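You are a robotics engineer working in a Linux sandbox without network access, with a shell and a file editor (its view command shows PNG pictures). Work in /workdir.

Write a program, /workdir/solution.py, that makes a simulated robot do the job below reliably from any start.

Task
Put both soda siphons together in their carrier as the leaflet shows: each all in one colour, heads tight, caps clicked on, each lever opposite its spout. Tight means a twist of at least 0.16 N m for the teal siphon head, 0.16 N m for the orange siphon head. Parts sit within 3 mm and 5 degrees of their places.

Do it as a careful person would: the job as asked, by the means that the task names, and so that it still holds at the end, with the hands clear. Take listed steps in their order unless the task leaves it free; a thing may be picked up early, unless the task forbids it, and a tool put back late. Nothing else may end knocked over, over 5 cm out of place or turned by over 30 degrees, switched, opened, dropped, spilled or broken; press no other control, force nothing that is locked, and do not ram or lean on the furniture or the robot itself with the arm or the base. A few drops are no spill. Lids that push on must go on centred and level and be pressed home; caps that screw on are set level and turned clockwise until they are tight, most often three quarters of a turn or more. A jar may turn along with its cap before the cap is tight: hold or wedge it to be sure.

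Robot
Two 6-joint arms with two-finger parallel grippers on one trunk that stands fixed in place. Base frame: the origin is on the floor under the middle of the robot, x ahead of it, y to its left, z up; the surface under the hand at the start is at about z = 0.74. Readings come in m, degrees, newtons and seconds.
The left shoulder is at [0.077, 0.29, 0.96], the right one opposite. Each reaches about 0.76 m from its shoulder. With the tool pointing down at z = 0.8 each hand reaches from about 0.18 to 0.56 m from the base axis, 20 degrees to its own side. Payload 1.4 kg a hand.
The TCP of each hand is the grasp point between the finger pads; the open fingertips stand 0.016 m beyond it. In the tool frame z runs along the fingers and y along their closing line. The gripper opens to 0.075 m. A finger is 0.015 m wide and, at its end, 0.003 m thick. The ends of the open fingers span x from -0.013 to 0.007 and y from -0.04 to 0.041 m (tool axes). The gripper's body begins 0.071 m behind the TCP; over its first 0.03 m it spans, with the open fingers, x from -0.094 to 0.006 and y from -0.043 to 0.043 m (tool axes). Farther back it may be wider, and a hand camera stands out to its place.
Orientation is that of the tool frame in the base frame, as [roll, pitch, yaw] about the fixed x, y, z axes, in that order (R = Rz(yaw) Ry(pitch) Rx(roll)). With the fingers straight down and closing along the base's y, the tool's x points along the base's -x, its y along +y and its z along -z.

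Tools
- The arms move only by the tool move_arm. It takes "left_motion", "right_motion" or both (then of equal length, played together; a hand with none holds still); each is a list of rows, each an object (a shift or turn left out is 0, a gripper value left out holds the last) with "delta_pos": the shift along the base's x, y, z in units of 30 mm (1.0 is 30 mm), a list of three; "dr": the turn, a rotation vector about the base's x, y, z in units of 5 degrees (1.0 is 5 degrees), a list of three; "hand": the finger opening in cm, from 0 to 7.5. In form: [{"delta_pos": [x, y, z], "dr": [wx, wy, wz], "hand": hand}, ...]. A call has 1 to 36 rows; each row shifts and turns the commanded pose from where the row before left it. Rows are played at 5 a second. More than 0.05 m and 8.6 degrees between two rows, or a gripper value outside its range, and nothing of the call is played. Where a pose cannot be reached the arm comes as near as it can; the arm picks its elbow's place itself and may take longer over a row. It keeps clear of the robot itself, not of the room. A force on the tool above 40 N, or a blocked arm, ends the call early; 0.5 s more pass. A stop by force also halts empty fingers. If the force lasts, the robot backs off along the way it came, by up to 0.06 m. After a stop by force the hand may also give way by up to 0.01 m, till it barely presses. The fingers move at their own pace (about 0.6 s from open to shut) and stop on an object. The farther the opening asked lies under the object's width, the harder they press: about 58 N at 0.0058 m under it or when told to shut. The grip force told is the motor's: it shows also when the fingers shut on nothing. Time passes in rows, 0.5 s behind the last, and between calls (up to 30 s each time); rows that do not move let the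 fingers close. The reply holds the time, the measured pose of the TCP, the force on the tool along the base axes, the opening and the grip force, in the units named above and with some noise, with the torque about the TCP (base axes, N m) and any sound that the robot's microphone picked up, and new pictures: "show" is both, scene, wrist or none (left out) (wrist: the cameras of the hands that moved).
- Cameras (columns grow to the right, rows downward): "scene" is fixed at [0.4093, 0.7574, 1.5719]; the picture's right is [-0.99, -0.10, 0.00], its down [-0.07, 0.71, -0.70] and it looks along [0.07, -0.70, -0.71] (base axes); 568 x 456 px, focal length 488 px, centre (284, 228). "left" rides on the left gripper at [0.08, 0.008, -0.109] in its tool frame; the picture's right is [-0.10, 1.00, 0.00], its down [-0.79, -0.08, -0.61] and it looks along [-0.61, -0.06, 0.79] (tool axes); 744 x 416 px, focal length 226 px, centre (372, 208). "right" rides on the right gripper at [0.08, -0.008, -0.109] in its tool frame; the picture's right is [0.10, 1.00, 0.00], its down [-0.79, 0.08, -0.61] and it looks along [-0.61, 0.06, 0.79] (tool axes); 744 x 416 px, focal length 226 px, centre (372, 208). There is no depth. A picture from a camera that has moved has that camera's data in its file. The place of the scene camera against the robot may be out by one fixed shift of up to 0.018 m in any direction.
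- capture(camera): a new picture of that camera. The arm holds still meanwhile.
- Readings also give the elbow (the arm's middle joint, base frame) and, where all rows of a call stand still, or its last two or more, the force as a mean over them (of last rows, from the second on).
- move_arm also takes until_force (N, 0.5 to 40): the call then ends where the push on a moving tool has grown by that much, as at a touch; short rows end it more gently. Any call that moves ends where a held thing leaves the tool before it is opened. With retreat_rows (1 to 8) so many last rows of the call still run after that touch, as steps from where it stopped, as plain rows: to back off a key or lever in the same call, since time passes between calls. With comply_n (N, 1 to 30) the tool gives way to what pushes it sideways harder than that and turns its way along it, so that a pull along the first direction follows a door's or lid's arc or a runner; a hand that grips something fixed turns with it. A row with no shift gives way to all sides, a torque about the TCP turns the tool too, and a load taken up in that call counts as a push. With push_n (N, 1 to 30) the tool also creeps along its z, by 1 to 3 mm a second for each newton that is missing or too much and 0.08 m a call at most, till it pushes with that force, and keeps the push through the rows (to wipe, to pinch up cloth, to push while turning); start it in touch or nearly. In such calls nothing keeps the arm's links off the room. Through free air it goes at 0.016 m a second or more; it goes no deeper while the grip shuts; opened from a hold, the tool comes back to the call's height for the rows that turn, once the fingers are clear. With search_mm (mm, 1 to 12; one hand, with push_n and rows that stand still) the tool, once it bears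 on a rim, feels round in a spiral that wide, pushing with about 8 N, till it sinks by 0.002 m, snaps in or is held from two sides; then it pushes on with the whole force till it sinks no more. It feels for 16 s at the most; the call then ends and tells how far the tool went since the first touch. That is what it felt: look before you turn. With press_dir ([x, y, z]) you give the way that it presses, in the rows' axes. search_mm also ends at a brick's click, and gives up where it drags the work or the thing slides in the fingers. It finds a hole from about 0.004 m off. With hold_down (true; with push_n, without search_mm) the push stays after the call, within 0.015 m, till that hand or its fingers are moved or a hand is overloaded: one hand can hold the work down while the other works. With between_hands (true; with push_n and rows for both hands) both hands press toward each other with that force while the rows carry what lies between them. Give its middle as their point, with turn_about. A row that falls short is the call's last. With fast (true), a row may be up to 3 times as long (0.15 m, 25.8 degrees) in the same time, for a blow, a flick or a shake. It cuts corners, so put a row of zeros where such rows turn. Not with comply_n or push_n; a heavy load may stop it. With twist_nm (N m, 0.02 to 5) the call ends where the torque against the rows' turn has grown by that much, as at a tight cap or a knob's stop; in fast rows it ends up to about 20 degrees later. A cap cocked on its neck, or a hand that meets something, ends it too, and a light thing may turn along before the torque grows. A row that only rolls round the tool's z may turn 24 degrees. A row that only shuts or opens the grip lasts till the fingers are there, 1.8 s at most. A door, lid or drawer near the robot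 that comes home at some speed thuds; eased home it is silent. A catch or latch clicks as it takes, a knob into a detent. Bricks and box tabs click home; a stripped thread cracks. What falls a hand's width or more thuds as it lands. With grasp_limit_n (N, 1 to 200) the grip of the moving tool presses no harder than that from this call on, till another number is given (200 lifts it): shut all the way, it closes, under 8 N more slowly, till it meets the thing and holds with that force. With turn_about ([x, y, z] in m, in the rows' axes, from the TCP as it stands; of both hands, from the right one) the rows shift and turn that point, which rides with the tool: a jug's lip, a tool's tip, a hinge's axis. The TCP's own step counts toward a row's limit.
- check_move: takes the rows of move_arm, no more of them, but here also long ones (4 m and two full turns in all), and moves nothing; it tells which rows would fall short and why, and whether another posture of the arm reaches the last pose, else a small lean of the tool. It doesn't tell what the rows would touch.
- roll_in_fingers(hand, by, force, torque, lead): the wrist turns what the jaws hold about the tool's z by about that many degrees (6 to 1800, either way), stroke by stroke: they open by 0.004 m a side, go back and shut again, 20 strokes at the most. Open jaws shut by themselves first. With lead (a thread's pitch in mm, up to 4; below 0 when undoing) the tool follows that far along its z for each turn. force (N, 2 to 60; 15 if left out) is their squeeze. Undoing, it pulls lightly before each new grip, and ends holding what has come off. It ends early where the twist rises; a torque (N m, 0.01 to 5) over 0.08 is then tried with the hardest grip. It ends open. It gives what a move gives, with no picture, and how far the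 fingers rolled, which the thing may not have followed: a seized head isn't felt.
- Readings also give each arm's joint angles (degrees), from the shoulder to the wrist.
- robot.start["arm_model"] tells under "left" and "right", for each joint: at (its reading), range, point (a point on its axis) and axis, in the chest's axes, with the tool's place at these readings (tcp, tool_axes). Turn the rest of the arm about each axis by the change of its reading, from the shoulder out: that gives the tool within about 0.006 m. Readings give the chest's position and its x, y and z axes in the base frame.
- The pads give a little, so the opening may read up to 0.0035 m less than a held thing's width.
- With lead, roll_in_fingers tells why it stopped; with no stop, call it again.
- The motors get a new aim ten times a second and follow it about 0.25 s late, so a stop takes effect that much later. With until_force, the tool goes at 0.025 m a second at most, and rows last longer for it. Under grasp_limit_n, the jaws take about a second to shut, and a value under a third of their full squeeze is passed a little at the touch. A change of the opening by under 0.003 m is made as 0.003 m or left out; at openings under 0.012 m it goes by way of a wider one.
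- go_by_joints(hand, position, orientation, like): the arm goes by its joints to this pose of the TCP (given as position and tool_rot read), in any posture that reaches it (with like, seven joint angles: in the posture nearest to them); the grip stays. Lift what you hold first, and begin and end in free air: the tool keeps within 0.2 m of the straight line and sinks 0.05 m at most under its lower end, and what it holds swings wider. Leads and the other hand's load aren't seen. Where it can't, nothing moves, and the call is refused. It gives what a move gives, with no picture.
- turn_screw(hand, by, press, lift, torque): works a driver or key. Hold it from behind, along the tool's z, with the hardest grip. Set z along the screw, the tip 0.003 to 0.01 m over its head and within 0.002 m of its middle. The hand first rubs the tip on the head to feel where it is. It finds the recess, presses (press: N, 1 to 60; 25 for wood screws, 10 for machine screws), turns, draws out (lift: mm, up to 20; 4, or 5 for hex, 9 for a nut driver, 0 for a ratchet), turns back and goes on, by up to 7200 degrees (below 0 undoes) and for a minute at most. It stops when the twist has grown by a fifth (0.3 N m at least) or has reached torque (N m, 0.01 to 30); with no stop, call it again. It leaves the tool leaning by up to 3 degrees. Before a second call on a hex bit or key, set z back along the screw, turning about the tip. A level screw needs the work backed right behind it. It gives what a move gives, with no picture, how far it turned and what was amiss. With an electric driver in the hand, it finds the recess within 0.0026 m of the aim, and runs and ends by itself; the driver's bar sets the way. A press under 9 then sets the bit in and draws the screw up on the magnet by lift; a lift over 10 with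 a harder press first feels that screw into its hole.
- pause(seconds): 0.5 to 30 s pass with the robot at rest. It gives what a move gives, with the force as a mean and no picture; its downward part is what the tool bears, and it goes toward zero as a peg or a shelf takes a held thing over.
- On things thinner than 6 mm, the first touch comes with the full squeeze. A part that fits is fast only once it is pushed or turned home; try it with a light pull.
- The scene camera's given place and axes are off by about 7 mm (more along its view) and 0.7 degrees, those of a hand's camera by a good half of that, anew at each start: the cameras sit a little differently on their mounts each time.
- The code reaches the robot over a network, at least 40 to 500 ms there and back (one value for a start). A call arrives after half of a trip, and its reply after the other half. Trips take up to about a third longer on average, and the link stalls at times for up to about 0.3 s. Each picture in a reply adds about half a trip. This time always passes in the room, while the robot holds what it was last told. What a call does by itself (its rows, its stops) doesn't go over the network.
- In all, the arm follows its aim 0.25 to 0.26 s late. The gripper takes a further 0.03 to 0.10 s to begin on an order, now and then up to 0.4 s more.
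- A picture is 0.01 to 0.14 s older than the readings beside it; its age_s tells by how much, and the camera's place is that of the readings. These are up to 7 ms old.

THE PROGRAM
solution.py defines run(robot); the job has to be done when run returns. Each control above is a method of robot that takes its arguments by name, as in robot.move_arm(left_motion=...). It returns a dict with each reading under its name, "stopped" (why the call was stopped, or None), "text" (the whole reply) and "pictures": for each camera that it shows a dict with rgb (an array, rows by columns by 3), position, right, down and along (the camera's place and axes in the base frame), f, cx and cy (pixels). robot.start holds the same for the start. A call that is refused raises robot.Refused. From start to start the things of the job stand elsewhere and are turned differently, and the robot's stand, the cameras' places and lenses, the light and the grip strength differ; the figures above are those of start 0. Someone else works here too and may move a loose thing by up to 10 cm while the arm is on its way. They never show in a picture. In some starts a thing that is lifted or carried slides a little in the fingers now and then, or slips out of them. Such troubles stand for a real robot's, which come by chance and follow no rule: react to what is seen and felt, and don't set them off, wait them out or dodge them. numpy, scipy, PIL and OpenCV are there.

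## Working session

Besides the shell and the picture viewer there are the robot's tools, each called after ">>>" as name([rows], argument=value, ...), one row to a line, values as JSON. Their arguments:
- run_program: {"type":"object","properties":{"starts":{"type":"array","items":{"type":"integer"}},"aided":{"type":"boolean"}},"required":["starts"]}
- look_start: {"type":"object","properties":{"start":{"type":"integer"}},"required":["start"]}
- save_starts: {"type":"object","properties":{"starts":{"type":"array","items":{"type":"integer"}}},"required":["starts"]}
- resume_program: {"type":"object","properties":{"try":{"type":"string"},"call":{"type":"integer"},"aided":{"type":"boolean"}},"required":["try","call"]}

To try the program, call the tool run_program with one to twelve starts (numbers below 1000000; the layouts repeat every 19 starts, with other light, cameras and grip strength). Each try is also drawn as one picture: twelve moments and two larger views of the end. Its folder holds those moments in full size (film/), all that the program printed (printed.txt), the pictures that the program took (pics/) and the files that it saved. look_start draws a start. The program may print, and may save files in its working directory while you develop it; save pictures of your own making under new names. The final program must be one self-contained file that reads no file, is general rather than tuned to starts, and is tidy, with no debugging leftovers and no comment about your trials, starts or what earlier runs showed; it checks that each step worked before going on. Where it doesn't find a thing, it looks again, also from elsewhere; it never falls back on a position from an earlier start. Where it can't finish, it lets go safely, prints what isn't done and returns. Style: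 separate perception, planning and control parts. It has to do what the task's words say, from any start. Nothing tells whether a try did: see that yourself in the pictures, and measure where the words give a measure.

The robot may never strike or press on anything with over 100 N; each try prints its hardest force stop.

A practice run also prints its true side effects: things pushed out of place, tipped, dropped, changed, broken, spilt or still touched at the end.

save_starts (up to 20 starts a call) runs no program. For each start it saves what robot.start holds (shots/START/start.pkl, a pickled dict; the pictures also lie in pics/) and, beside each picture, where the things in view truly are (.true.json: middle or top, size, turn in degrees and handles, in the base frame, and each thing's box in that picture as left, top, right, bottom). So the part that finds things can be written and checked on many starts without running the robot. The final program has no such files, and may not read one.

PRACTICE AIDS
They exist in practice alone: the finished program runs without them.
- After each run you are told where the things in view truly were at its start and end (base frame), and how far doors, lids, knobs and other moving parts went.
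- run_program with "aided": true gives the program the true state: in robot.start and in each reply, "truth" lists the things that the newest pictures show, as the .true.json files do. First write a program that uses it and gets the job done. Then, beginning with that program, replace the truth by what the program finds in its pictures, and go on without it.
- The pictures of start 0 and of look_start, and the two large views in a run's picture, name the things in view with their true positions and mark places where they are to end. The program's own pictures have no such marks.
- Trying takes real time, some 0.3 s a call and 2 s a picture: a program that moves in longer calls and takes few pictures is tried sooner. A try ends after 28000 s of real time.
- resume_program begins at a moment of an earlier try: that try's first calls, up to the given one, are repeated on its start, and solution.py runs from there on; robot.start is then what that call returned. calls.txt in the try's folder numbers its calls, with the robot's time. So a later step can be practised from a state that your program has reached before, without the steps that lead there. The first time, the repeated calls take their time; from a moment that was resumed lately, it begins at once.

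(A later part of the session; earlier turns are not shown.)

View /workdir/v/a.png

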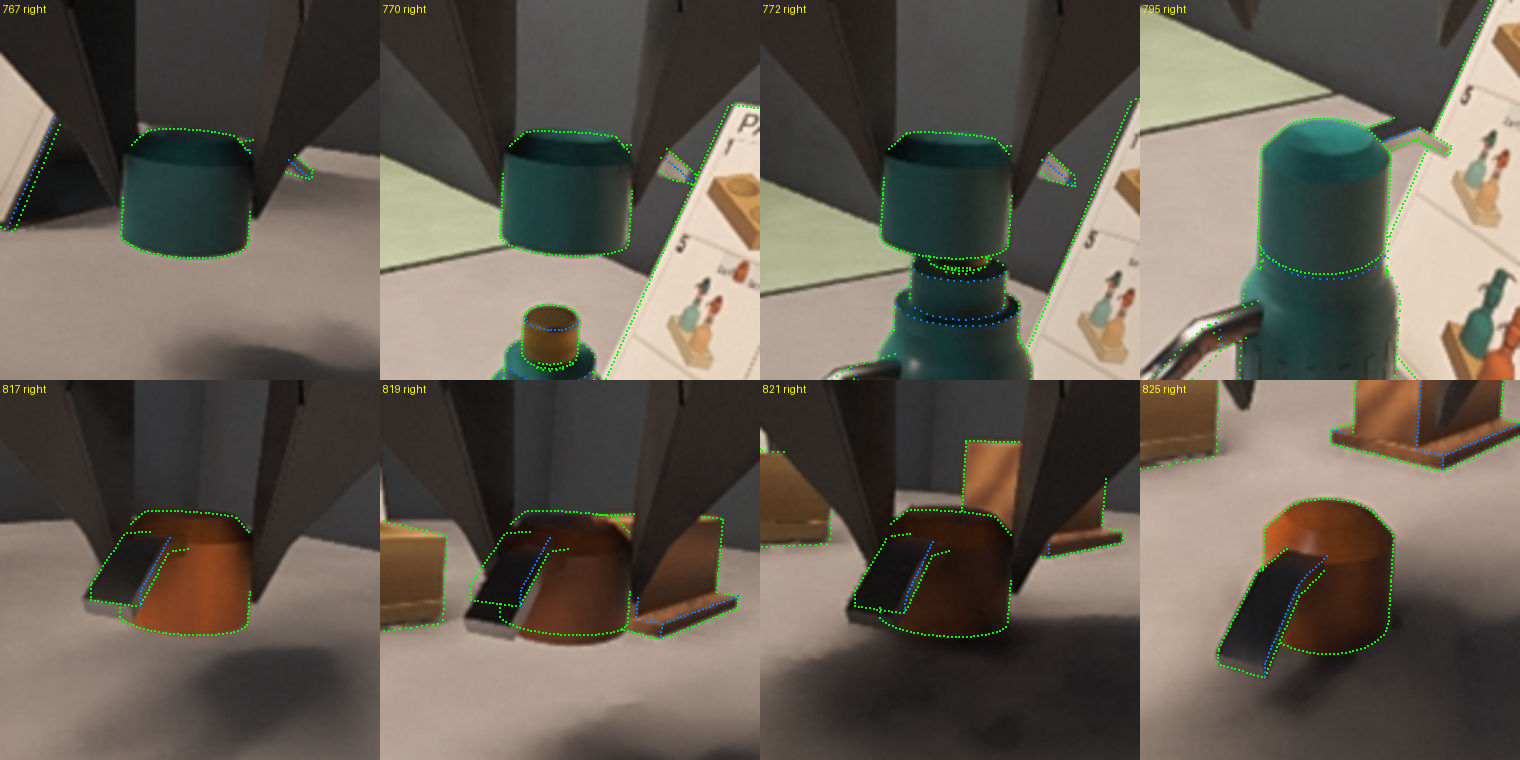

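```bash
cd /workdir && wc -l src/*.py && cat src/job.py | sed -n 1,420p
```

```text
   189 src/control.py
   162 src/debug.py
   148 src/find.py
   184 src/geometry.py
   612 src/job.py
    68 src/parts.py
   384 src/plan.py
   139 src/shapes.py
   175 src/view.py
   405 src/world.py
  2466 total
# ======================================================================================
# Control: moving through free air and looking about
# ======================================================================================

# Tool poses of the left hand that overlook the table from a safe height: x, y, bearing, tilt, roll.
LOOKOUTS = [(0.35, 0.25, -10, 6, 70), (0.37, 0.12, -30, 8, -15), (0.48, 0.14, -10, 30, 10), (0.48, 0.4, -5, 30, -20), (0.34, 0.35, 15, 6, -60)]


class Scout:
    """Both arms and all cameras, working on the estimate of the world."""

    def __init__(self, robot):
        self.robot, self.world = robot, World(robot.start)
        self.arms = {hand: Arm(robot, self.world, hand) for hand in self.world.hands.values()}
        self.chance = np.random.default_rng(0)

    def go(self, hand, goal, gap=None):
        """Takes a hand to a posture if there is a free way."""
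        route = find_route(self.world, hand, goal, max(hand.gap, gap or 0))
        if route is not None and (gap is not None or span(hand.reading, goal) > 0.02):
            self.arms[hand].follow_route(route, gap)
        return route is not None

    def park(self, hand):
        return self.go(hand, parking_posture(self.world, hand))

    def travel(self, hand, postures, gap=None):
        """Takes a hand to the first of these postures; the other hand makes way for all of them."""
        other, widest = self.world.other(hand), max(hand.gap, gap or 0)
        if not np.isfinite(postures).all():
            return False
        crowded = min(clearance(hand, postures, widest, other.bodies()) - clearance(hand, postures, widest, [])) < -0.01
        return not crowded and self.go(hand, postures[0], gap) or self.park(other) and self.go(hand, postures[0], gap)

    def watch(self, hand, points, **wishes):
        """Takes a hand's camera to where it sees the points."""
        goal = find_viewpoint(self.world, hand, points, **wishes)
        return goal is not None and self.go(hand, goal)

    def look(self, name, with_fingers=False):
        world = self.world
        view = world.view_of(name, self.robot.capture(camera=name)['pictures'][name])
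        if with_fingers:
            world.fit(view, world.hands[name].fingers)
        sightings = world.track(view)
        world.remember(view)
        return sightings

    def find(self, things, views, near=None):
        """Seeks in so many of the latest views those of the things that are unknown or were missed."""
        world = self.world
        finder, new = Finder(world, world.views[-views:]), []
        for thing in [thing for thing in things if thing.missed or not thing.found]:
            thing.found = False
            T, agreement, view = finder.best_pose(thing, near)
            if agreement > (0.15 if thing.kind == 'pin' else 0.25):
                spread = six((6 * MM, 6 * MM, 0), (0, 0, 8 * DEG)) + (abs(T[2, 2]) < 0.5) * six(0.2 * MM, 2 * DEG)
                thing.reset(finder.with_spin(thing, T), spread, Thing.SLIDES, camera=view.camera)
                new.append(thing)
        for tube, sign in zip(world.tubes, (1, -1)):
            if world.stand in new and not tube.found and not tube.upset:
                tube.reset(world.stand.T @ shift(sign * STAND_HOLE, 0, STAND_FLOOR), six((0.3 * MM, 0.3 * MM, 0), (DEG, DEG, 0)),
                           Thing.SNUG, world.stand)
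        for rider in [thing for thing in world.known() if any(support in new for support in thing.supports())]:
            rider.missed = False
        for view in finder.views if new else []:
            world.fit(view, new)

    def tour(self, hand, wanted, scatter=0.0):
        """Looks over the hand's half of the table, seeking the wanted things in each picture."""
        sign = 1 if hand.side == 'left' else -1
        for k, lookout in enumerate(LOOKOUTS):
            x, y, bearing, tilt, roll = self.chance.normal(lookout, scatter * np.array([0.03, 0.06, 15, 6, 15]))
            goal = hand.readings_for(tool_pose((x, sign * y, 0.99 + 0.03 * scatter), sign * bearing * DEG, tilt * DEG, sign * roll * DEG))
            if (np.isfinite(strain(goal)) and clearance(hand, goal[None], 0.075, obstacles_for(self.world, hand))[0] > 0.015
                    and self.travel(hand, goal[None], (0.075, 0.03)[k % 2])):
                self.look(hand.side, with_fingers=not scatter)
                self.find(wanted, 3)
                if not scatter:
                    self.world.table_edge = Finder(self.world, self.world.views).table_edge() or self.world.table_edge
                elif all(thing.found for thing in wanted):
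                    return
        self.park(hand)

    def survey(self):
        """Finds the big things first and learns the arms' errors from them, then finds the small ones."""
        world = self.world
        big = [world.carrier, *world.bottles, world.stand]
        for name in ('scene', *world.hands):
            self.look(name, with_fingers=name != 'scene')
            world.table_edge = Finder(world, world.views).table_edge() or world.table_edge
            self.find(big, 3)
        for hand in self.arms:
            self.tour(hand, big)
        self.look('scene')
        world.leaflet.reset(Finder(world, world.views).leaflet_pose(), np.zeros(6), Thing.SLIDES)
        wanted = [thing for thing in world.things if thing.kind != 'tube']
        self.find(wanted, World.MEMORY)
        for hand in self.arms:
            if not all(thing.found for thing in wanted):
                self.tour(hand, wanted, scatter=1.0)

    def empty_hands(self, point):
        """The hands that hold nothing, the one whose arm stands nearer to a point first."""
        return sorted((hand for hand in self.arms if self.world.load_of(hand) is None), key=lambda hand: norm(point - hand.foot.T[:3, 3]))

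    def glance(self, point, **wishes):
        """Looks at a point from somewhere new, with an empty hand's camera if one can get there."""
        for hand in self.empty_hands(point):
            if self.watch(hand, np.array([point]), chance=self.chance, **wishes):
                return self.look(hand.side)
        return self.look('scene')

    def search(self, thing):
        """Seeks a thing that is unknown or was missed: first around its last place, then all over the table."""
        world, last = self.world, thing.middle
        for name in ('scene', *world.hands):
            self.look(name)
        for looks in range(3, 7) if thing.found or thing.upset else ():
            if looks > 3 or thing.parent is not None:
                self.glance(last, nearest=0.25, least_drop=40 * DEG)
            self.find([thing], looks, near=(last, 0.14 + 0.03 * (looks - 3)))
            if thing.found:
                break
            thing.upset = True
        for hand in self.empty_hands(last) * 2:
            if not thing.found:
                self.tour(hand, [thing], scatter=1.0)
        if not thing.found:
            raise Setback(f'the {thing.name} is nowhere to be seen')
        thing.upset = True

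    def review(self, things):
        """Searches for those of the things that are in doubt, each after what it stands on."""
        for thing in things:
            for each in (*thing.supports()[::-1], thing):
                if (each.missed or not each.found) and each.parent not in self.arms:
                    self.search(each)


# ======================================================================================
# Control: taking things and putting them down
# ======================================================================================

# For each kind of part: the grip's force and the weight in N, how much the grip may squash it, and how high it is lifted.
HANDLING = {'bottle': (40, 1.0, 5 * MM, 0.063), 'seal': (1.5, 0, 9 * MM, 0.04), 'tube': (20, 0, 5 * MM, 0.075),
            'head': (40, 0.4, 5 * MM, 0.045), 'pin': (25, 0.2, 5 * MM, 0.04), 'cap': (25, 0.1, 5 * MM, 0.04)}


class Handler(Scout):
    """Moves loose parts."""

    def hover(self, hand, tool, rise, gap=None):
        """Takes a hand to straight above a pose."""
        if not self.travel(hand, hand.readings_for(shift(z=[rise, 0]) @ tool), gap):
            raise Setback(f'the {hand.name} finds no free way')
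        self.arms[hand].clear_height = tool[2, 3] + rise

    def rise(self, hand):
        """Lifts a hand straight up from among the things, as far as it reaches."""
        arm = self.arms[hand]
        heights = np.linspace(arm.clear_height - hand.T[2, 3], 0, 12)
        reached = np.isfinite(strain(hand.readings_for(shift(z=heights) @ hand.T), DEG))
        if reached.any() and heights[reached][0] > 5 * MM:
            arm.glide(shift(z=heights[reached][0]) @ hand.T)

    def check_sight(self, hand, *things):
        """Looks with a hand's camera, and makes sure that the things are still where they are believed."""
        load = self.world.load_of(hand)
        if load is not None:
            load.shake(0.3)
        sightings = self.look(hand.side)
        for thing in things:
            if thing.missed:
                raise Setback(f"the {thing.name} isn't where it was")
        return sightings

    def take(self, part, leg):
        """Gets hold of a part and lifts it, unless it turns out to lie elsewhere."""
        hand, arm = leg.hand, self.arms[leg.hand]
        grasp = inverse(part.T) @ leg.tool
        self.hover(hand, leg.tool, leg.rise, leg.width + OPENING)
        for thing in (part, *part.supports()):
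            thing.shake()
        self.check_sight(hand, part, *part.supports())
        if (abs(mismatch(leg.tool, part.T @ grasp)) > six(0.01, 8 * DEG)).any():
            return
        arm.trim(shift(z=leg.rise) @ part.T @ grasp, six((3 * MM, 3 * MM, 12 * MM), 4 * DEG), pulses=5)
        arm.glide(shift(z=4 * MM) @ part.T @ grasp)
        self.check_sight(hand, part)
        arm.trim(part.T @ grasp, six(MM, 2 * DEG))
        self.grip(hand, part, leg.width)
        self.rise(hand)
        self.check_sight(hand, part)

    def grip(self, hand, part, width):
        """Shuts the fingers, which centre the part and square it up."""
        force, weight, squash, _ = HANDLING[part.kind]
        self.arms[hand].fingers(0, force)
        if not -squash < hand.gap - width < 2 * MM:
            part.shake(4)
            raise Setback(f'the fingers missed the {part.name}')
        held = inverse(hand.T) @ part.T
        nearest = held[:3, 3] - (held[:3, 3] @ held[:3, 2]) * held[:3, 2]
        squaring = np.cross(held[:3, 2], held[:3, 2] * (1, 0, 1))
        held = shift(y=-nearest[1]) @ about(nearest, displacement(six(0, squaring))) @ held
        part.reset(hand.T @ held, np.zeros(6), Thing.IN_GRIP, hand)
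        part.shake()
        part.loosen(six(0, (0, 0, 4 * DEG)), part.T)
        self.arms[hand].burden = weight

    def release(self, hand, part, support, play):
        self.arms[hand].burden = 0.0
        part.attach(support, play)
        self.arms[hand].fingers(hand.gap + OPENING)

    def set_down(self, part, leg):
        hand, arm = leg.hand, self.arms[leg.hand]
        self.hover(hand, leg.tool, leg.rise)
        self.check_sight(hand, part)
        arm.glide(shift(z=7 * MM) @ leg.place @ inverse(part.T) @ hand.T)
        self.check_sight(hand, part)
        arm.trim(shift(z=MM) @ leg.place @ inverse(part.T) @ hand.T, six((5 * MM, 5 * MM, 1.2 * MM), (1.5 * DEG, 1.5 * DEG, 4 * DEG)), part.middle)
        landing = pose((part.middle - carry(leg.place, part.shape.middle)) * (1, 1, 0)) @ leg.place
        self.release(hand, part, None, Thing.SLIDES)
        part.reset(landing, 2 * Thing.SLIDES + (abs(landing[2, 2]) < 0.5) * six(0.2 * MM, DEG), Thing.SLIDES)
        part.upset = True
        self.rise(hand)
        self.check_sight(hand, part)

    def put_aside(self, part):
        """Sets a held part down on a free spot of the table."""
        tables = table_poses(self.world, part)
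        leg = Transfer(self.world, part, np.concatenate(tables), (0, 0.045)).best_leg() if tables else None
        if leg is None:
            raise Setback(f'there is nowhere to put the {part.name} down')
        self.set_down(part, leg)

    def bring(self, part, goals, rises):
        """Gets hold of a part so that it can go to one of the goals, and hovers with it over that one."""
        for _ in range(9):
            leg = next_leg(self.world, part, goals(), rises())
            if leg is None:
                break
            if part.parent not in self.arms:
                self.take(part, leg)
            elif leg.at_goal:
                self.hover(leg.hand, leg.tool, leg.rise)
                return leg.hand
            else:
                self.set_down(part, leg)
        raise Setback(f'there is no way to bring the {part.name} to its place')

    def recover(self):
        """After a setback, finds out what the hands still hold, and lifts them from among the things."""
        next(iter(self.arms.values())).wait(1.5)
        for hand, arm in self.arms.items():
            load = self.world.load_of(hand)
            if load is not None and hand.gap < 3.5 * MM:
                load.attach(None, Thing.SLIDES)
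                load.found, load.upset, arm.burden, load = False, True, 0.0, None
            if load is None and arm.shut:
                arm.fingers(max(arm.opening, hand.gap + 0.008))
            self.rise(hand)


# ======================================================================================
# The job: fitting a part to its base
# ======================================================================================

class Joint:
    """How a part sits on its base: where, how deep in, how high above that it is clear, and how nearly it must be aimed."""

    def __init__(self, part, base, place, depth, rise, aim):
        self.part, self.base, self.place = part, base, place
        self.depth, self.rise, self.aim = depth * MM, rise * MM, aim * MM
        self.confirmed, self.tries = False, 0

    def made(self):
        return self.confirmed and self.part.found and self.part.parent is self.base and not self.part.missed

    def goals(self):
        return self.base.T @ self.place @ turn('z', SPINS[:1 if self.part.kind == 'cap' else None])

    def rises(self):
        """How high the part must be lifted from where it is, and from how high it comes down on its base."""
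        return self.rise if self.part.parent is self.base else HANDLING[self.part.kind][3], self.rise

    def seat(self, height=0.0):
        """The part's pose at a height above its home; all but caps may keep the turn that they have."""
        T = self.base.T @ self.place
        spin = 0 if self.part.kind == 'cap' else heading((inverse(T) @ self.part.T)[:2, 0])
        return T @ turn('z', spin) @ shift(z=height)

    def tool(self, height):
        """The pose of the hand that holds the part there."""
        return self.seat(height) @ inverse(self.part.T) @ self.part.parent.T

    def offset(self):
        """Where the part is, seen from its seat."""
        return mismatch(np.eye(4), inverse(self.seat()) @ self.part.T)


class Fitter(Handler):
    """Fits parts together."""

    def call_observer(self, hand, joint):
        """Brings the other hand's camera to see the joint from the side. Returns the cameras that see it."""
        other, seat = self.world.other(hand), joint.seat()
        points = carry(seat, np.outer([0.004, 0.008, 0.012], UP) + joint.depth * UP)
        seated, is_cap = hand.readings_for(joint.tool(0)), joint.part.kind == 'cap'
        if is_cap:
            points = np.vstack([points, carry(seat, np.outer([-0.045, -0.04], (1, 0, 0)) + 0.03 * UP)])
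        watched = self.watch(other, points, across=unit((points[0] - hand.camera.T[:3, 3]) * (1, 1, 0)),
                             also_clear=hand.bodies(seated) if np.isfinite(seated).all() else (), through=[joint.part],
                             least_drop=35 * DEG * is_cap, chance=self.chance if joint.tries > 1 else None)
        return [other.side] * watched + ['scene'] * (is_cap or not watched)

    def look_at_joint(self, hand, joint, cameras):
        self.check_sight(hand, joint.part, joint.base)
        for name in cameras:
            self.look(name)

    def check_spin(self, thing, views):
        """Turns a head or cap about its own axis if so many of the latest views show its spout or lever elsewhere."""
        spins = np.arange(0, 360, 6) * DEG
        scores = Finder(self.world, self.world.views[-views:]).spin_scores(thing, thing.T, spins)
        if abs(wrap(spins[scores.argmax()])) > 7 * DEG and scores.max() > scores[0] + 6:
            thing.put(thing.T @ turn('z', spins[scores.argmax()]), thing.parent)
            thing.loosen(six(0, (0, 0, 4 * DEG)), thing.T)

    def line_up(self, hand, joint, cameras):
        """Holds the part square to its base, a little above the hole."""
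        arm, height = self.arms[hand], joint.depth + 0.012
        arm.glide(joint.tool(height))
        for _ in range(2):
            self.look_at_joint(hand, joint, cameras)
            if joint.part.kind == 'cap':
                self.check_spin(joint.part, 1 + len(cameras))
            turned = abs(joint.offset()[3:]).max()
            arm.trim(joint.tool(height), six((2 * MM, 2 * MM, 4 * MM), 1.2 * DEG), joint.part.T[:3, 3], pulses=8)
            if turned < 5 * DEG:
                break
        arm.glide(joint.tool(joint.depth + 0.006), step=0.004)

    def enter(self, hand, joint, cameras):
        """Aims the part at its hole along the arc that the shoulder alone will give, then lowers it along that arc."""
        arm, part = self.arms[hand], joint.part
        tolerance = six((joint.aim, joint.aim, 1.5 * MM), (2.2 * DEG, 2.2 * DEG, 2 * DEG if part.kind == 'cap' else 5 * DEG))
        for looks in range(6):
            arc = joint_twists(hand.frames(hand.reading), joint.seat(joint.depth)[:3, 3])[:3, 1]
            start, axes = pose(-unit(arc) * 3.5 * MM) @ joint.tool(joint.depth), along(np.zeros(3), arc)[:3, :3]
            if looks and abs(arm.error(start, part.T[:3, 3], tolerance, axes)[0]).max() < 1.2 + 0.2 * looks:
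                break
            arm.trim(start, tolerance, part.T[:3, 3], axes, pulses=14)
            self.look_at_joint(hand, joint, cameras)
        for _ in range(8):
            left = joint.offset()[2] - (joint.depth - 0.005)
            if left < 0.7 * MM:
                break
            arm.pulse(np.eye(6)[1] * min(left, 0.003) / norm(arc))
        if joint.depth > 0.015:
            self.look_at_joint(hand, joint, cameras)
        if joint.offset()[2] > joint.depth - 0.0025:
            raise Setback(f"the {part.name} doesn't go in")

    def push_home(self, hand, joint):
        """Lowers a part that has entered, and presses it where it needs that."""
        arm, kind = self.arms[hand], joint.part.kind
        if kind == 'cap':
            arm.fingers(0, 50)
            arm.heard = ''
            for force in (18, 22, 26):
                if 'snap' not in arm.heard:
                    arm.press(force)
        elif kind == 'head':
            arm.press(5)
        else:
            for _ in range(2):
                if joint.offset()[2] > 2.5 * MM:
                    arm.glide(joint.tool(0), step=0.004 + 0.03 * joint.offset()[2], free=False)
        self.check_sight(hand, joint.part)
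        if joint.offset()[2] > 4.5 * MM:
            raise Setback(f'the {joint.part.name} stops short of its seat')

    def confirm(self, joint, cameras, height=1.5 * MM):
        """Looks whether a part that is no longer held sits in its seat."""
        part = joint.part
        part.reset(joint.seat() if part.kind != 'cap' else joint.seat() @ turn('z', joint.offset()[5]), Thing.LOOSE, Thing.SNUG, joint.base)
        sightings = [self.look(name).get(part) for name in cameras]
        for _ in range(2):
            if not any(sighting and sighting.agrees for sighting in sightings):
                sightings.append(self.glance(carry(joint.seat(), part.shape.skin.max(0) * UP), through=[part]).get(part))
        seen = any(sighting and sighting.agrees for sighting in sightings)
        part.missed = not seen
        joint.confirmed = seen and (abs(joint.offset()) < six((2.5 * MM, 2.5 * MM, height), 5 * DEG)).all()
        if not joint.confirmed:
            raise Setback(f"the {part.name} doesn't sit in its place")
        play = 1.0 if part.kind in ('bottle', 'head') else 0.3
        part.expect(joint.seat(), six((play * MM, play * MM, 0.3 * MM + (part.kind == 'head') * MM), (play * DEG, play * DEG, 1)), joint.base)

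    def fit(self, joint):
        """Brings a part to its base and puts it home."""
        part = joint.part
        joint.tries, joint.confirmed = joint.tries + 1, False
        self.review([joint.base, part])
        if part.parent in self.arms and joint.tries % 3 == 0:
            self.put_aside(part)
        hand = self.bring(part, joint.goals, joint.rises)
        for thing in (joint.base, *joint.base.supports()):
            thing.shake()
        self.check_sight(hand, part, joint.base, *joint.base.supports())
        cameras = self.call_observer(hand, joint)
        self.line_up(hand, joint, cameras)
        self.enter(hand, joint, cameras)
        self.push_home(hand, joint)
        clicked = part.kind != 'cap' or 'snap' in self.arms[hand].heard
        self.release(hand, part, joint.base, Thing.LOOSE)
        self.arms[hand].clear_height = hand.T[2, 3] + 0.04
        self.rise(hand)
```

```bash
cd /workdir && sed -n 420,612p src/job.py && cat src/control.py
```

```text
        self.rise(hand)
        self.confirm(joint, [hand.side, *cameras], (2.5 if part.kind == 'head' else 1.5 if clicked else 0.8) * MM)


# ======================================================================================
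# The job: screwing a head on
# ======================================================================================

class Thread:
    """A head on its bottle, and what is known of the turning so far."""
    PITCH, FOOT, SEAT = 0.003, 0.154, 0.145

    def __init__(self, joint):
        self.joint, self.head, self.bottle = joint, joint.part, joint.base
        self.turned, self.free_torques, self.hard_strokes, self.hard_turn = 0.0, [], 0, 0.0
        self.faced = False

    def height(self):
        return (inverse(self.bottle.T) @ self.head.T)[2, 3]

    def tight(self):
        """The head is down on its seat, and has gone on resisting while the bottle was pressed into its pocket."""
        return self.hard_strokes >= 2 or self.hard_turn > 500 * DEG

    def advance(self, angle):
        """Moves the head's estimate by a clockwise turn."""
        sink = np.clip(self.PITCH * angle / (2 * math.pi), 0, max(self.height() - self.SEAT, 0))
        self.head.put(self.head.T @ turn('z', -angle) @ shift(z=-sink), self.bottle)
        self.head.loosen(six((0.2 * MM, 0.2 * MM, 0.1 * MM + 0.6 * sink), (0.3 * DEG, 0.3 * DEG, 1.5 * DEG + 0.07 * abs(angle))), self.head.T)
        self.bottle.loosen(six((0.7 * MM, 0.7 * MM, 0), (0.2 * DEG, 0.2 * DEG, 0)), self.bottle.T)
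        self.bottle.parent.shake()
        self.turned += angle


class Assembler(Fitter):
    """Takes the leaflet's steps in their order."""
    TRIES = 8

    def swing_to(self, sweep, bearing):
        """Takes the open fingers around the head to a bearing, and shuts them on it."""
        hand, arm, head = sweep.hand, self.arms[sweep.hand], sweep.head
        now = sweep.bearing()
        if norm(hand.T[:3, 3] - sweep.tool(now)[:3, 3]) > 0.012 or not sweep.last - 0.2 < now < sweep.first + 0.2:
            self.hover(hand, sweep.tool(bearing), 0.035, Sweep.OPEN + 0.01)
            self.check_sight(hand, head)
            arm.trim(sweep.tool(bearing, 0.035), six((3 * MM, 3 * MM, 12 * MM), 4 * DEG), pulses=5)
            arm.glide(sweep.tool(bearing, 0.003))
        else:
            way = eased(3 + int(abs(bearing - now) / (6 * DEG)))
            arm.run(hand.readings_for(sweep.tool(now + (bearing - now) * way, 0.001 + 0.005 * np.sin(math.pi * way) ** 0.5)))
        self.check_sight(hand, head, head.parent)
        arm.trim(sweep.tool(bearing), six((1.5 * MM, 1.5 * MM, 1.2 * MM), (2.5 * DEG, 2.5 * DEG, 5 * DEG)))
        arm.fingers(0, 40)
        if not 22 * MM < hand.gap < 36 * MM:
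            raise Setback(f'the fingers missed the {head.name}')

    def stroke(self, thread, sweep, angle, push):
        """Turns the head clockwise by an angle while pushing down. Returns the torque about the upright at the end."""
        hand, arm = sweep.hand, self.arms[sweep.hand]
        self.swing_to(sweep, sweep.last + angle)
        start, way = sweep.bearing(), eased(4 + int(angle / (5 * DEG)))
        rows = np.arange(len(way))
        pushes = np.minimum(push * np.minimum((rows + 1) / 4, 1), 10 + 2.5 * rows[::-1])
        try:
            return arm.bear_down(hand.readings_for(sweep.tool(start + (sweep.last - start) * way)), pushes)
        finally:
            thread.advance(start - sweep.bearing())

    def sweep_for(self, thread):
        self.review([thread.head])
        sweep = find_sweep(self.world, thread.head)
        if sweep is None:
            raise Setback(f'no hand can turn the {thread.head.name}')
        other = self.world.other(sweep.hand)
        postures = sweep.hand.readings_for(sweep.tool(np.linspace(sweep.first, sweep.last, 9)))
        if clearance(sweep.hand, postures, Sweep.OPEN, other.bodies()).min() < 0.035:
            self.park(other)
        return sweep

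    def tighten(self, thread):
        """Screws the head down stroke by stroke. Pushing down wedges the bottle against turning along."""
        sweep = self.sweep_for(thread)
        while not thread.tight():
            if thread.turned > 500 * DEG and thread.height() > thread.FOOT - 1.5 * MM:
                thread.turned, thread.joint.confirmed = 0.0, False
                raise Setback(f"the {thread.head.name}'s thread doesn't take")
            if thread.turned > 2200 * DEG:
                raise Setback(f"the {thread.head.name} doesn't get tight")
            hard, before = thread.height() < thread.SEAT + 1.5 * MM or thread.turned > 1150 * DEG, thread.turned
            torque = self.stroke(thread, sweep, sweep.first - sweep.last, 20 if hard else 8)
            self.arms[sweep.hand].fingers(Sweep.OPEN)
            if not hard:
                thread.free_torques.append(torque)
            elif thread.height() < thread.SEAT + 1.2 * MM:
                thread.hard_turn += thread.turned - before
                thread.hard_strokes += torque > np.median(thread.free_torques or [0.1]) + 0.08
        thread.joint.place = shift(z=thread.SEAT)
        thread.head.expect(thread.joint.seat(), six(0.3 * MM, (0.3 * DEG, 0.3 * DEG, 1)), thread.bottle)

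    def face_front(self, thread):
        """Turns the tight head on, with its bottle, till the spout points to the carrier's front."""
        head, carrier, sweep = thread.head, self.world.carrier, self.sweep_for(thread)
        hand, arm = sweep.hand, self.arms[sweep.hand]

        def ahead():
            return wrap(heading(head.T[:2, 0]) - heading(carrier.T[:2, 0] * -np.sign(carrier.T[0, 0])))

        for _ in range(10):
            head.loosen(six(0, (0, 0, 2 * DEG)), head.T)
            self.check_sight(hand, head)
            self.look('scene')
            self.check_spin(head, 2)
            if abs(ahead()) < 2.5 * DEG:
                thread.faced = True
                return self.rise(hand)
            left = (ahead() + 25 * DEG) % (2 * math.pi) - 25 * DEG
            self.stroke(thread, sweep, np.clip(left, 10 * DEG, sweep.first - sweep.last), 2) if left > 10 * DEG else self.swing_to(sweep, sweep.last + 10 * DEG)
            for _ in range(3 * (abs(ahead()) < 30 * DEG)):
                self.check_sight(hand, head)
                self.look('scene')
                start = sweep.bearing()
                if abs(ahead()) > 1.5 * DEG:
                    arm.trim(sweep.tool(start - ahead()), six(1.5 * MM, (2 * DEG, 2 * DEG, DEG)), pulses=6)
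                    thread.advance(start - sweep.bearing())
                else:
                    break
            arm.fingers(Sweep.OPEN)
        raise Setback(f"the {head.name}'s spout doesn't point to the front")

    def steps(self):
        """The leaflet's steps: what each is called, which siphon it is for, a test of whether it is done, and the action."""
        world = self.world
        seals, tubes, pins = (sorted(pair, key=lambda part: -part.T[1, 3]) for pair in (world.seals, world.tubes, world.pins))
        side = np.sign(world.carrier.T[1, 1])
        joints = ([Joint(bottle, world.carrier, shift(0, side * y, POCKET_FLOOR), 33, 63, 0.8) for bottle, y in zip(world.bottles, (POCKET_Y, -POCKET_Y))]
                  + [Joint(*pair, shift(z=0.148), 7, 35, 0.35) for pair in zip(seals, world.bottles)]
                  + [Joint(*pair, shift(z=0.033), 130, 155, 0.4) for pair in zip(tubes, world.bottles)]
                  + [Joint(*pair, shift(z=Thread.FOOT), 9, 50, 0.45) for pair in zip(world.heads, world.bottles)]
                  + [Joint(*pair, shift(z=0.036), 20, 45, 0.35) for pair in zip(pins, world.heads)]
                  + [Joint(*pair, shift(z=0.0463), 9.5, 45, 0.35) for pair in zip(world.caps, world.heads)])
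        steps = []
        for k, joint in enumerate(joints):
            colour = world.bottles[k % 2].colour
            steps.append(Step(f'fitting the {joint.part.kind}', colour, joint.made, functools.partial(self.fit, joint)))
            if joint.part.kind == 'head':
                thread = Thread(joint)
                steps += [Step('tightening the head', colour, thread.tight, functools.partial(self.tighten, thread)),
                          Step('turning the spout to the front', colour, lambda thread=thread: thread.faced, functools.partial(self.face_front, thread))]
        return steps

    def attempt(self, action, recovering):
        """Returns whether an action went through without a setback."""
        try:
            if recovering:
                self.recover()
            action()
            return True
        except Setback as setback:
            print(f'Setback: {setback}')
            return False

    def leave(self):
        """Puts down what is still held, and takes the hands clear."""
        for hand in self.arms:
            self.rise(hand)
            if self.world.load_of(hand) is not None:
                self.put_aside(self.world.load_of(hand))
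        for hand in self.arms:
            self.park(hand)

    def work(self):
        went_well = any(self.attempt(self.survey, k > 0) for k in range(3))
        steps = self.steps()
        while (step := next(iter(open_steps(steps)), None)) and step.tries < self.TRIES:
            step.tries += 1
            went_well = self.attempt(step.action, not went_well)
        any(self.attempt(self.leave, k > 0 or not went_well) for k in range(3))
        for step in open_steps(steps):
            print(f'Not done: {step.name} of the {step.colour} siphon')


class Step:
    def __init__(self, name, colour, done, action):
        self.name, self.colour, self.done, self.action, self.tries = name, colour, done, action, 0


def open_steps(steps):
    """The steps that aren't done, less those whose work a later step has already covered."""
    return [step for k, step in enumerate(steps) if not any(later.done() for later in steps[k:] if later.colour == step.colour)]


def run(robot):
    Assembler(robot).work()
# ======================================================================================
# Control: one arm
# ======================================================================================

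class Setback(Exception):
    """Something didn't go as planned; the step may be tried anew."""


def eased(rows):
    """Fractions of a way, row by row: speeding up over three rows, and slowing down over the last three."""
    middles = np.arange(rows) + 0.5
    speeds = np.minimum(np.minimum(middles, rows - middles), 3)
    return np.cumsum(speeds) / speeds.sum()


def row_lengths(postures):
    """How many rows of the longest kind each step between these postures would fill."""
    tools = forward(np.array(postures))
    steps = mismatch(tools[:-1], tools[1:])
    return np.maximum(norm(steps[:, :3], axis=1) / 0.046, norm(steps[:, 3:], axis=1) / (8 * DEG))


class Arm:
    """Drives an arm joint by joint. Each joint is a spring with dry friction, so its command has to lead it."""
    STIFFNESS = np.array([80, 80, 80, 10, 10, 10.0])
    FRICTION = np.array([[0.45, 0.47, 0.2, 0.58, 0.64, 0.68], [0, 0.11, 0.14, 0.41, 0.65, 0]]) * DEG  # unloaded, and for each N m
    BREAKAWAY, KICK_GAIN = np.array([1.1, 1.1, 0.85, 0.75, 0.75, 0.7]), np.array([2.4, 1.8, 2.4, 2.4, 2.4, 2.4])
    WAYS, SUBSETS = np.array([[1], [-1]]), np.array(list(itertools.product((0, 1), repeat=6)))[1:]

    def __init__(self, robot, world, hand):
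        self.robot, self.world, self.hand = robot, world, hand
        self.leads, self.kicks = self.WAYS * np.ones(6), self.WAYS * self.BREAKAWAY  # for both ways, in units of the friction
        self.command, self.heard, self.burden, self.shut, self.opening = hand.reading.copy(), '', 0.0, False, hand.gap
        self.clear_height = 0.0  # straight below this, the hand is down among things

    def friction(self, reading):
        return self.FRICTION[0] + self.FRICTION[1] * abs(weight_torques(reading))

    def yielding(self, force, reading=None):
        """How far the joints' commands must lie off for the tool to exert a force."""
        frames = self.hand.frames(self.hand.reading if reading is None else reading)
        return joint_twists(frames, frames[6, :3, 3])[:3].T @ force / self.STIFFNESS

    @property
    def slack(self):
        """The commands' offset at which no joint creeps."""
        return self.leads.mean(0) * self.friction(self.hand.reading) + self.yielding(self.burden * UP)

    def call(self, method, path=None, **arguments):
        try:
            reply = method(**arguments)
        except self.robot.Refused as refusal:
            raise Setback(f'a move of the {self.hand.name} was refused: {refusal}') from refusal
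        self.hand.follow(reply, path)
        self.world.other(self.hand).follow(reply)
        self.heard += ''.join(line for line in reply['text'].split('\n') if line.startswith('heard'))
        return reply

    def wait(self, seconds):
        return self.call(self.robot.pause, seconds=seconds)

    def reset_command(self):
        """Makes the robot's own command the pose at which the hand is; after a stop it isn't known."""
        reply, side = self.wait(0.5), self.hand.side
        self.command = self.hand.joints_in(reply)
        self.call(self.robot.go_by_joints, hand=side, position=reply[f'{side}_position'], orientation=reply[f'{side}_tool_rot'],
                  like=reply[f'{side}_joint angles'])

    def play(self, rows, path=None, **options):
        reply = self.call(self.robot.move_arm, path, **{f'{self.hand.side}_motion': rows}, **options)
        if reply['stopped']:
            self.reset_command()
            raise Setback(reply['stopped'])
        return reply

    def send(self, commands, path, gap=None):
        """Plays joint commands as rows, split up where a row would be too long."""
        stations = [self.command]
        for command, length in zip(commands, row_lengths([self.command, *commands])):
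            stations += list(np.linspace(stations[-1], command, 2 + int(length))[1:])
        for first in range(0, len(stations) - 1, 36):
            own = np.array(stations[first:first + 37])
            steps = mismatch(forward(own[:-1]), forward(own[1:])) / six(0.03, 5 * DEG)
            rows = [{'delta_pos': step[:3].tolist(), 'dr': step[3:].tolist()} for step in steps]
            if gap is not None:
                rows[0]['hand'], self.shut, self.opening = float(np.clip(100 * gap, 0, 7.5)), False, gap
            reply = self.play(rows, path)
            self.command = own[-1]
        return reply

    def leading(self, path):
        """The commands that draw the joints along a path, the way each one turns at last, and how far."""
        if not np.isfinite(path).all():
            raise Setback(f"the {self.hand.name} can't reach there")
        start = self.hand.reading
        moving = np.ptp(np.vstack([start, path]), axis=0) > 0.3 * DEG
        commands, way, turned_at = [], np.zeros(6), start
        for k, q in enumerate(path):
            ahead = path[min(k + 2, len(path) - 1)] - (path[k - 1] if k else start)
            new_way = np.where(moving & (abs(ahead) > 0.1 * DEG), np.sign(ahead), way)
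            kick, turned_at = 1 + 0.3 * (new_way != way), np.where(new_way != way, q, turned_at)
            way = new_way
            lead = self.leads.mean(0) + way * kick * (self.leads[0] - self.leads[1]) / 2
            commands.append(np.where(moving, q, start) + lead * self.friction(q) + self.yielding(self.burden * UP, q))
        return np.array(commands), way, abs(path[-1] - turned_at)

    def run(self, path, gap=None, free=True):
        """Follows joint readings row by row. In free air, what is left of the way corrects the leads."""
        commands, way, last_stretch = self.leading(path)
        self.send([*commands, commands[-1], commands[-1], np.where(way != 0, path[-1], self.hand.reading) + self.slack], path, gap)
        miss = path[-1] - self.hand.reading
        if free and abs(miss).max() > 4 * DEG:
            self.reset_command()
            raise Setback(f"the {self.hand.name} didn't get there")
        if free:
            self.leads += 0.25 * (miss / self.friction(path[-1])).clip(-0.6, 0.6) * (last_stretch > 2 * DEG) * (way == self.WAYS)

    def bear_down(self, path, pushes):
        """Follows joint readings while pushing down by so much in each row. Returns the torque about z at their end.

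        The robot stops an arm that lags too far behind its command, sooner in a call's last row.
        """
        gives = np.array([self.yielding(-UP, q) for q in path])
        lags = np.array([row_lengths([q, q + give])[0] for q, give in zip(path, gives)])
        pushes = np.minimum(pushes, np.append(np.full(len(path) - 1, 4.3), 2.0) / lags)
        reply = self.send(self.leading(path)[0] + gives * pushes[:, None], path)
        self.send([self.hand.reading + self.slack], [self.hand.reading])
        return reply[f'{self.hand.side}_wrist_torque'][2]

    def press(self, force):
        """Pushes down with about that force for a moment."""
        pushes = force * np.array([0.3, 0.6, 0.85, 1, 1, 1, 0.6, 0.25])
        self.bear_down(np.tile(self.hand.reading, (len(pushes), 1)), pushes)

    def follow_route(self, route, gap=None):
        path, self.clear_height = [self.hand.reading], 0.0
        for q in route:
            rows = 3 + int(max(10 * row_lengths(np.linspace(path[-1], q, 9)).max(), span(path[-1], q) / 0.04))
            path += list(path[-1] + np.outer(eased(rows), q - path[-1]))
        self.run(np.array(path[1:]), gap)

    def glide(self, tool, step=0.012, **options):
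        """Moves the tool along a straight line, by about `step` in each row."""
        way = mismatch(self.hand.T, tool)
        rows = 2 + int(max(norm(way[:3]), 0.15 * norm(way[3:])) / step)
        self.run(self.hand.readings_for(between(self.hand.T, tool, eased(rows))), **options)

    def pulse(self, turns):
        """Turns joints by about so much with one short kick, and learns how hard they need to be kicked."""
        start, ways, friction = self.hand.reading, np.sign(turns) == self.WAYS, self.friction(self.hand.reading)

        def strength(turned):
            return np.sign(turns) * self.KICK_GAIN * np.sqrt(np.maximum(turned * np.sign(turns), 0) / friction)

        kick = friction * ((self.kicks * ways).sum(0) + strength(turns))
        self.send([start + self.slack + kick, start + self.slack + turns], [start + turns])
        self.kicks = self.kicks + ways * np.clip(0.4 * (strength(turns) - strength(self.hand.reading - start)), -0.15, 0.15)
        self.kicks = self.WAYS * np.clip(self.WAYS * self.kicks, self.BREAKAWAY - 0.5, self.BREAKAWAY + 0.8)

    def error(self, tool, point, tolerance, axes=np.eye(3)):
        """What is left of the way to `tool` at a point that rides with it, and the joints' effects, in tolerances."""
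        T = self.hand.T
        weights = block_diag(axes.T, axes.T) / tolerance[:, None]
        miss = mismatch(pose(point), tool @ inverse(T) @ pose(point))
        return weights @ miss, weights @ joint_twists(self.hand.frames(self.hand.reading), point)

    def trim(self, tool, tolerance, point=None, axes=np.eye(3), pulses=12):
        """Nudges the tool to within a tolerance of a pose, each time with those joints that promise most."""
        held = np.zeros(3) if point is None else carry(inverse(self.hand.T), point)
        for _ in range(pulses):
            miss, J = self.error(tool, carry(self.hand.T, held), tolerance, axes)
            if abs(miss).max() < 1:
                return True
            effects, options = (J * J).sum(0), []
            for used in self.SUBSETS:
                turns = np.linalg.solve((J * used).T @ (J * used) + np.diag(0.1 * effects), (J * used).T @ miss)
                left = miss - J @ turns
                options.append((left @ left + effects @ (0.1 * turns ** 2 + used * (0.07 * DEG) ** 2), turns))
            turns = min(options, key=lambda option: option[0])[1]
            if span(turns, 0) > 0.014:
                self.glide(tool)
            else:
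                self.pulse(turns)
        return abs(self.error(tool, carry(self.hand.T, held), tolerance, axes)[0]).max() < 1

    def fingers(self, gap, force=None):
        """Opens the fingers to a gap, or shuts them with a force."""
        self.shut, self.opening = force is not None, gap or self.opening
        self.play([{'hand': float(np.clip(100 * gap, 0, 7.5))}], **({'grasp_limit_n': force} if self.shut else {}))
```

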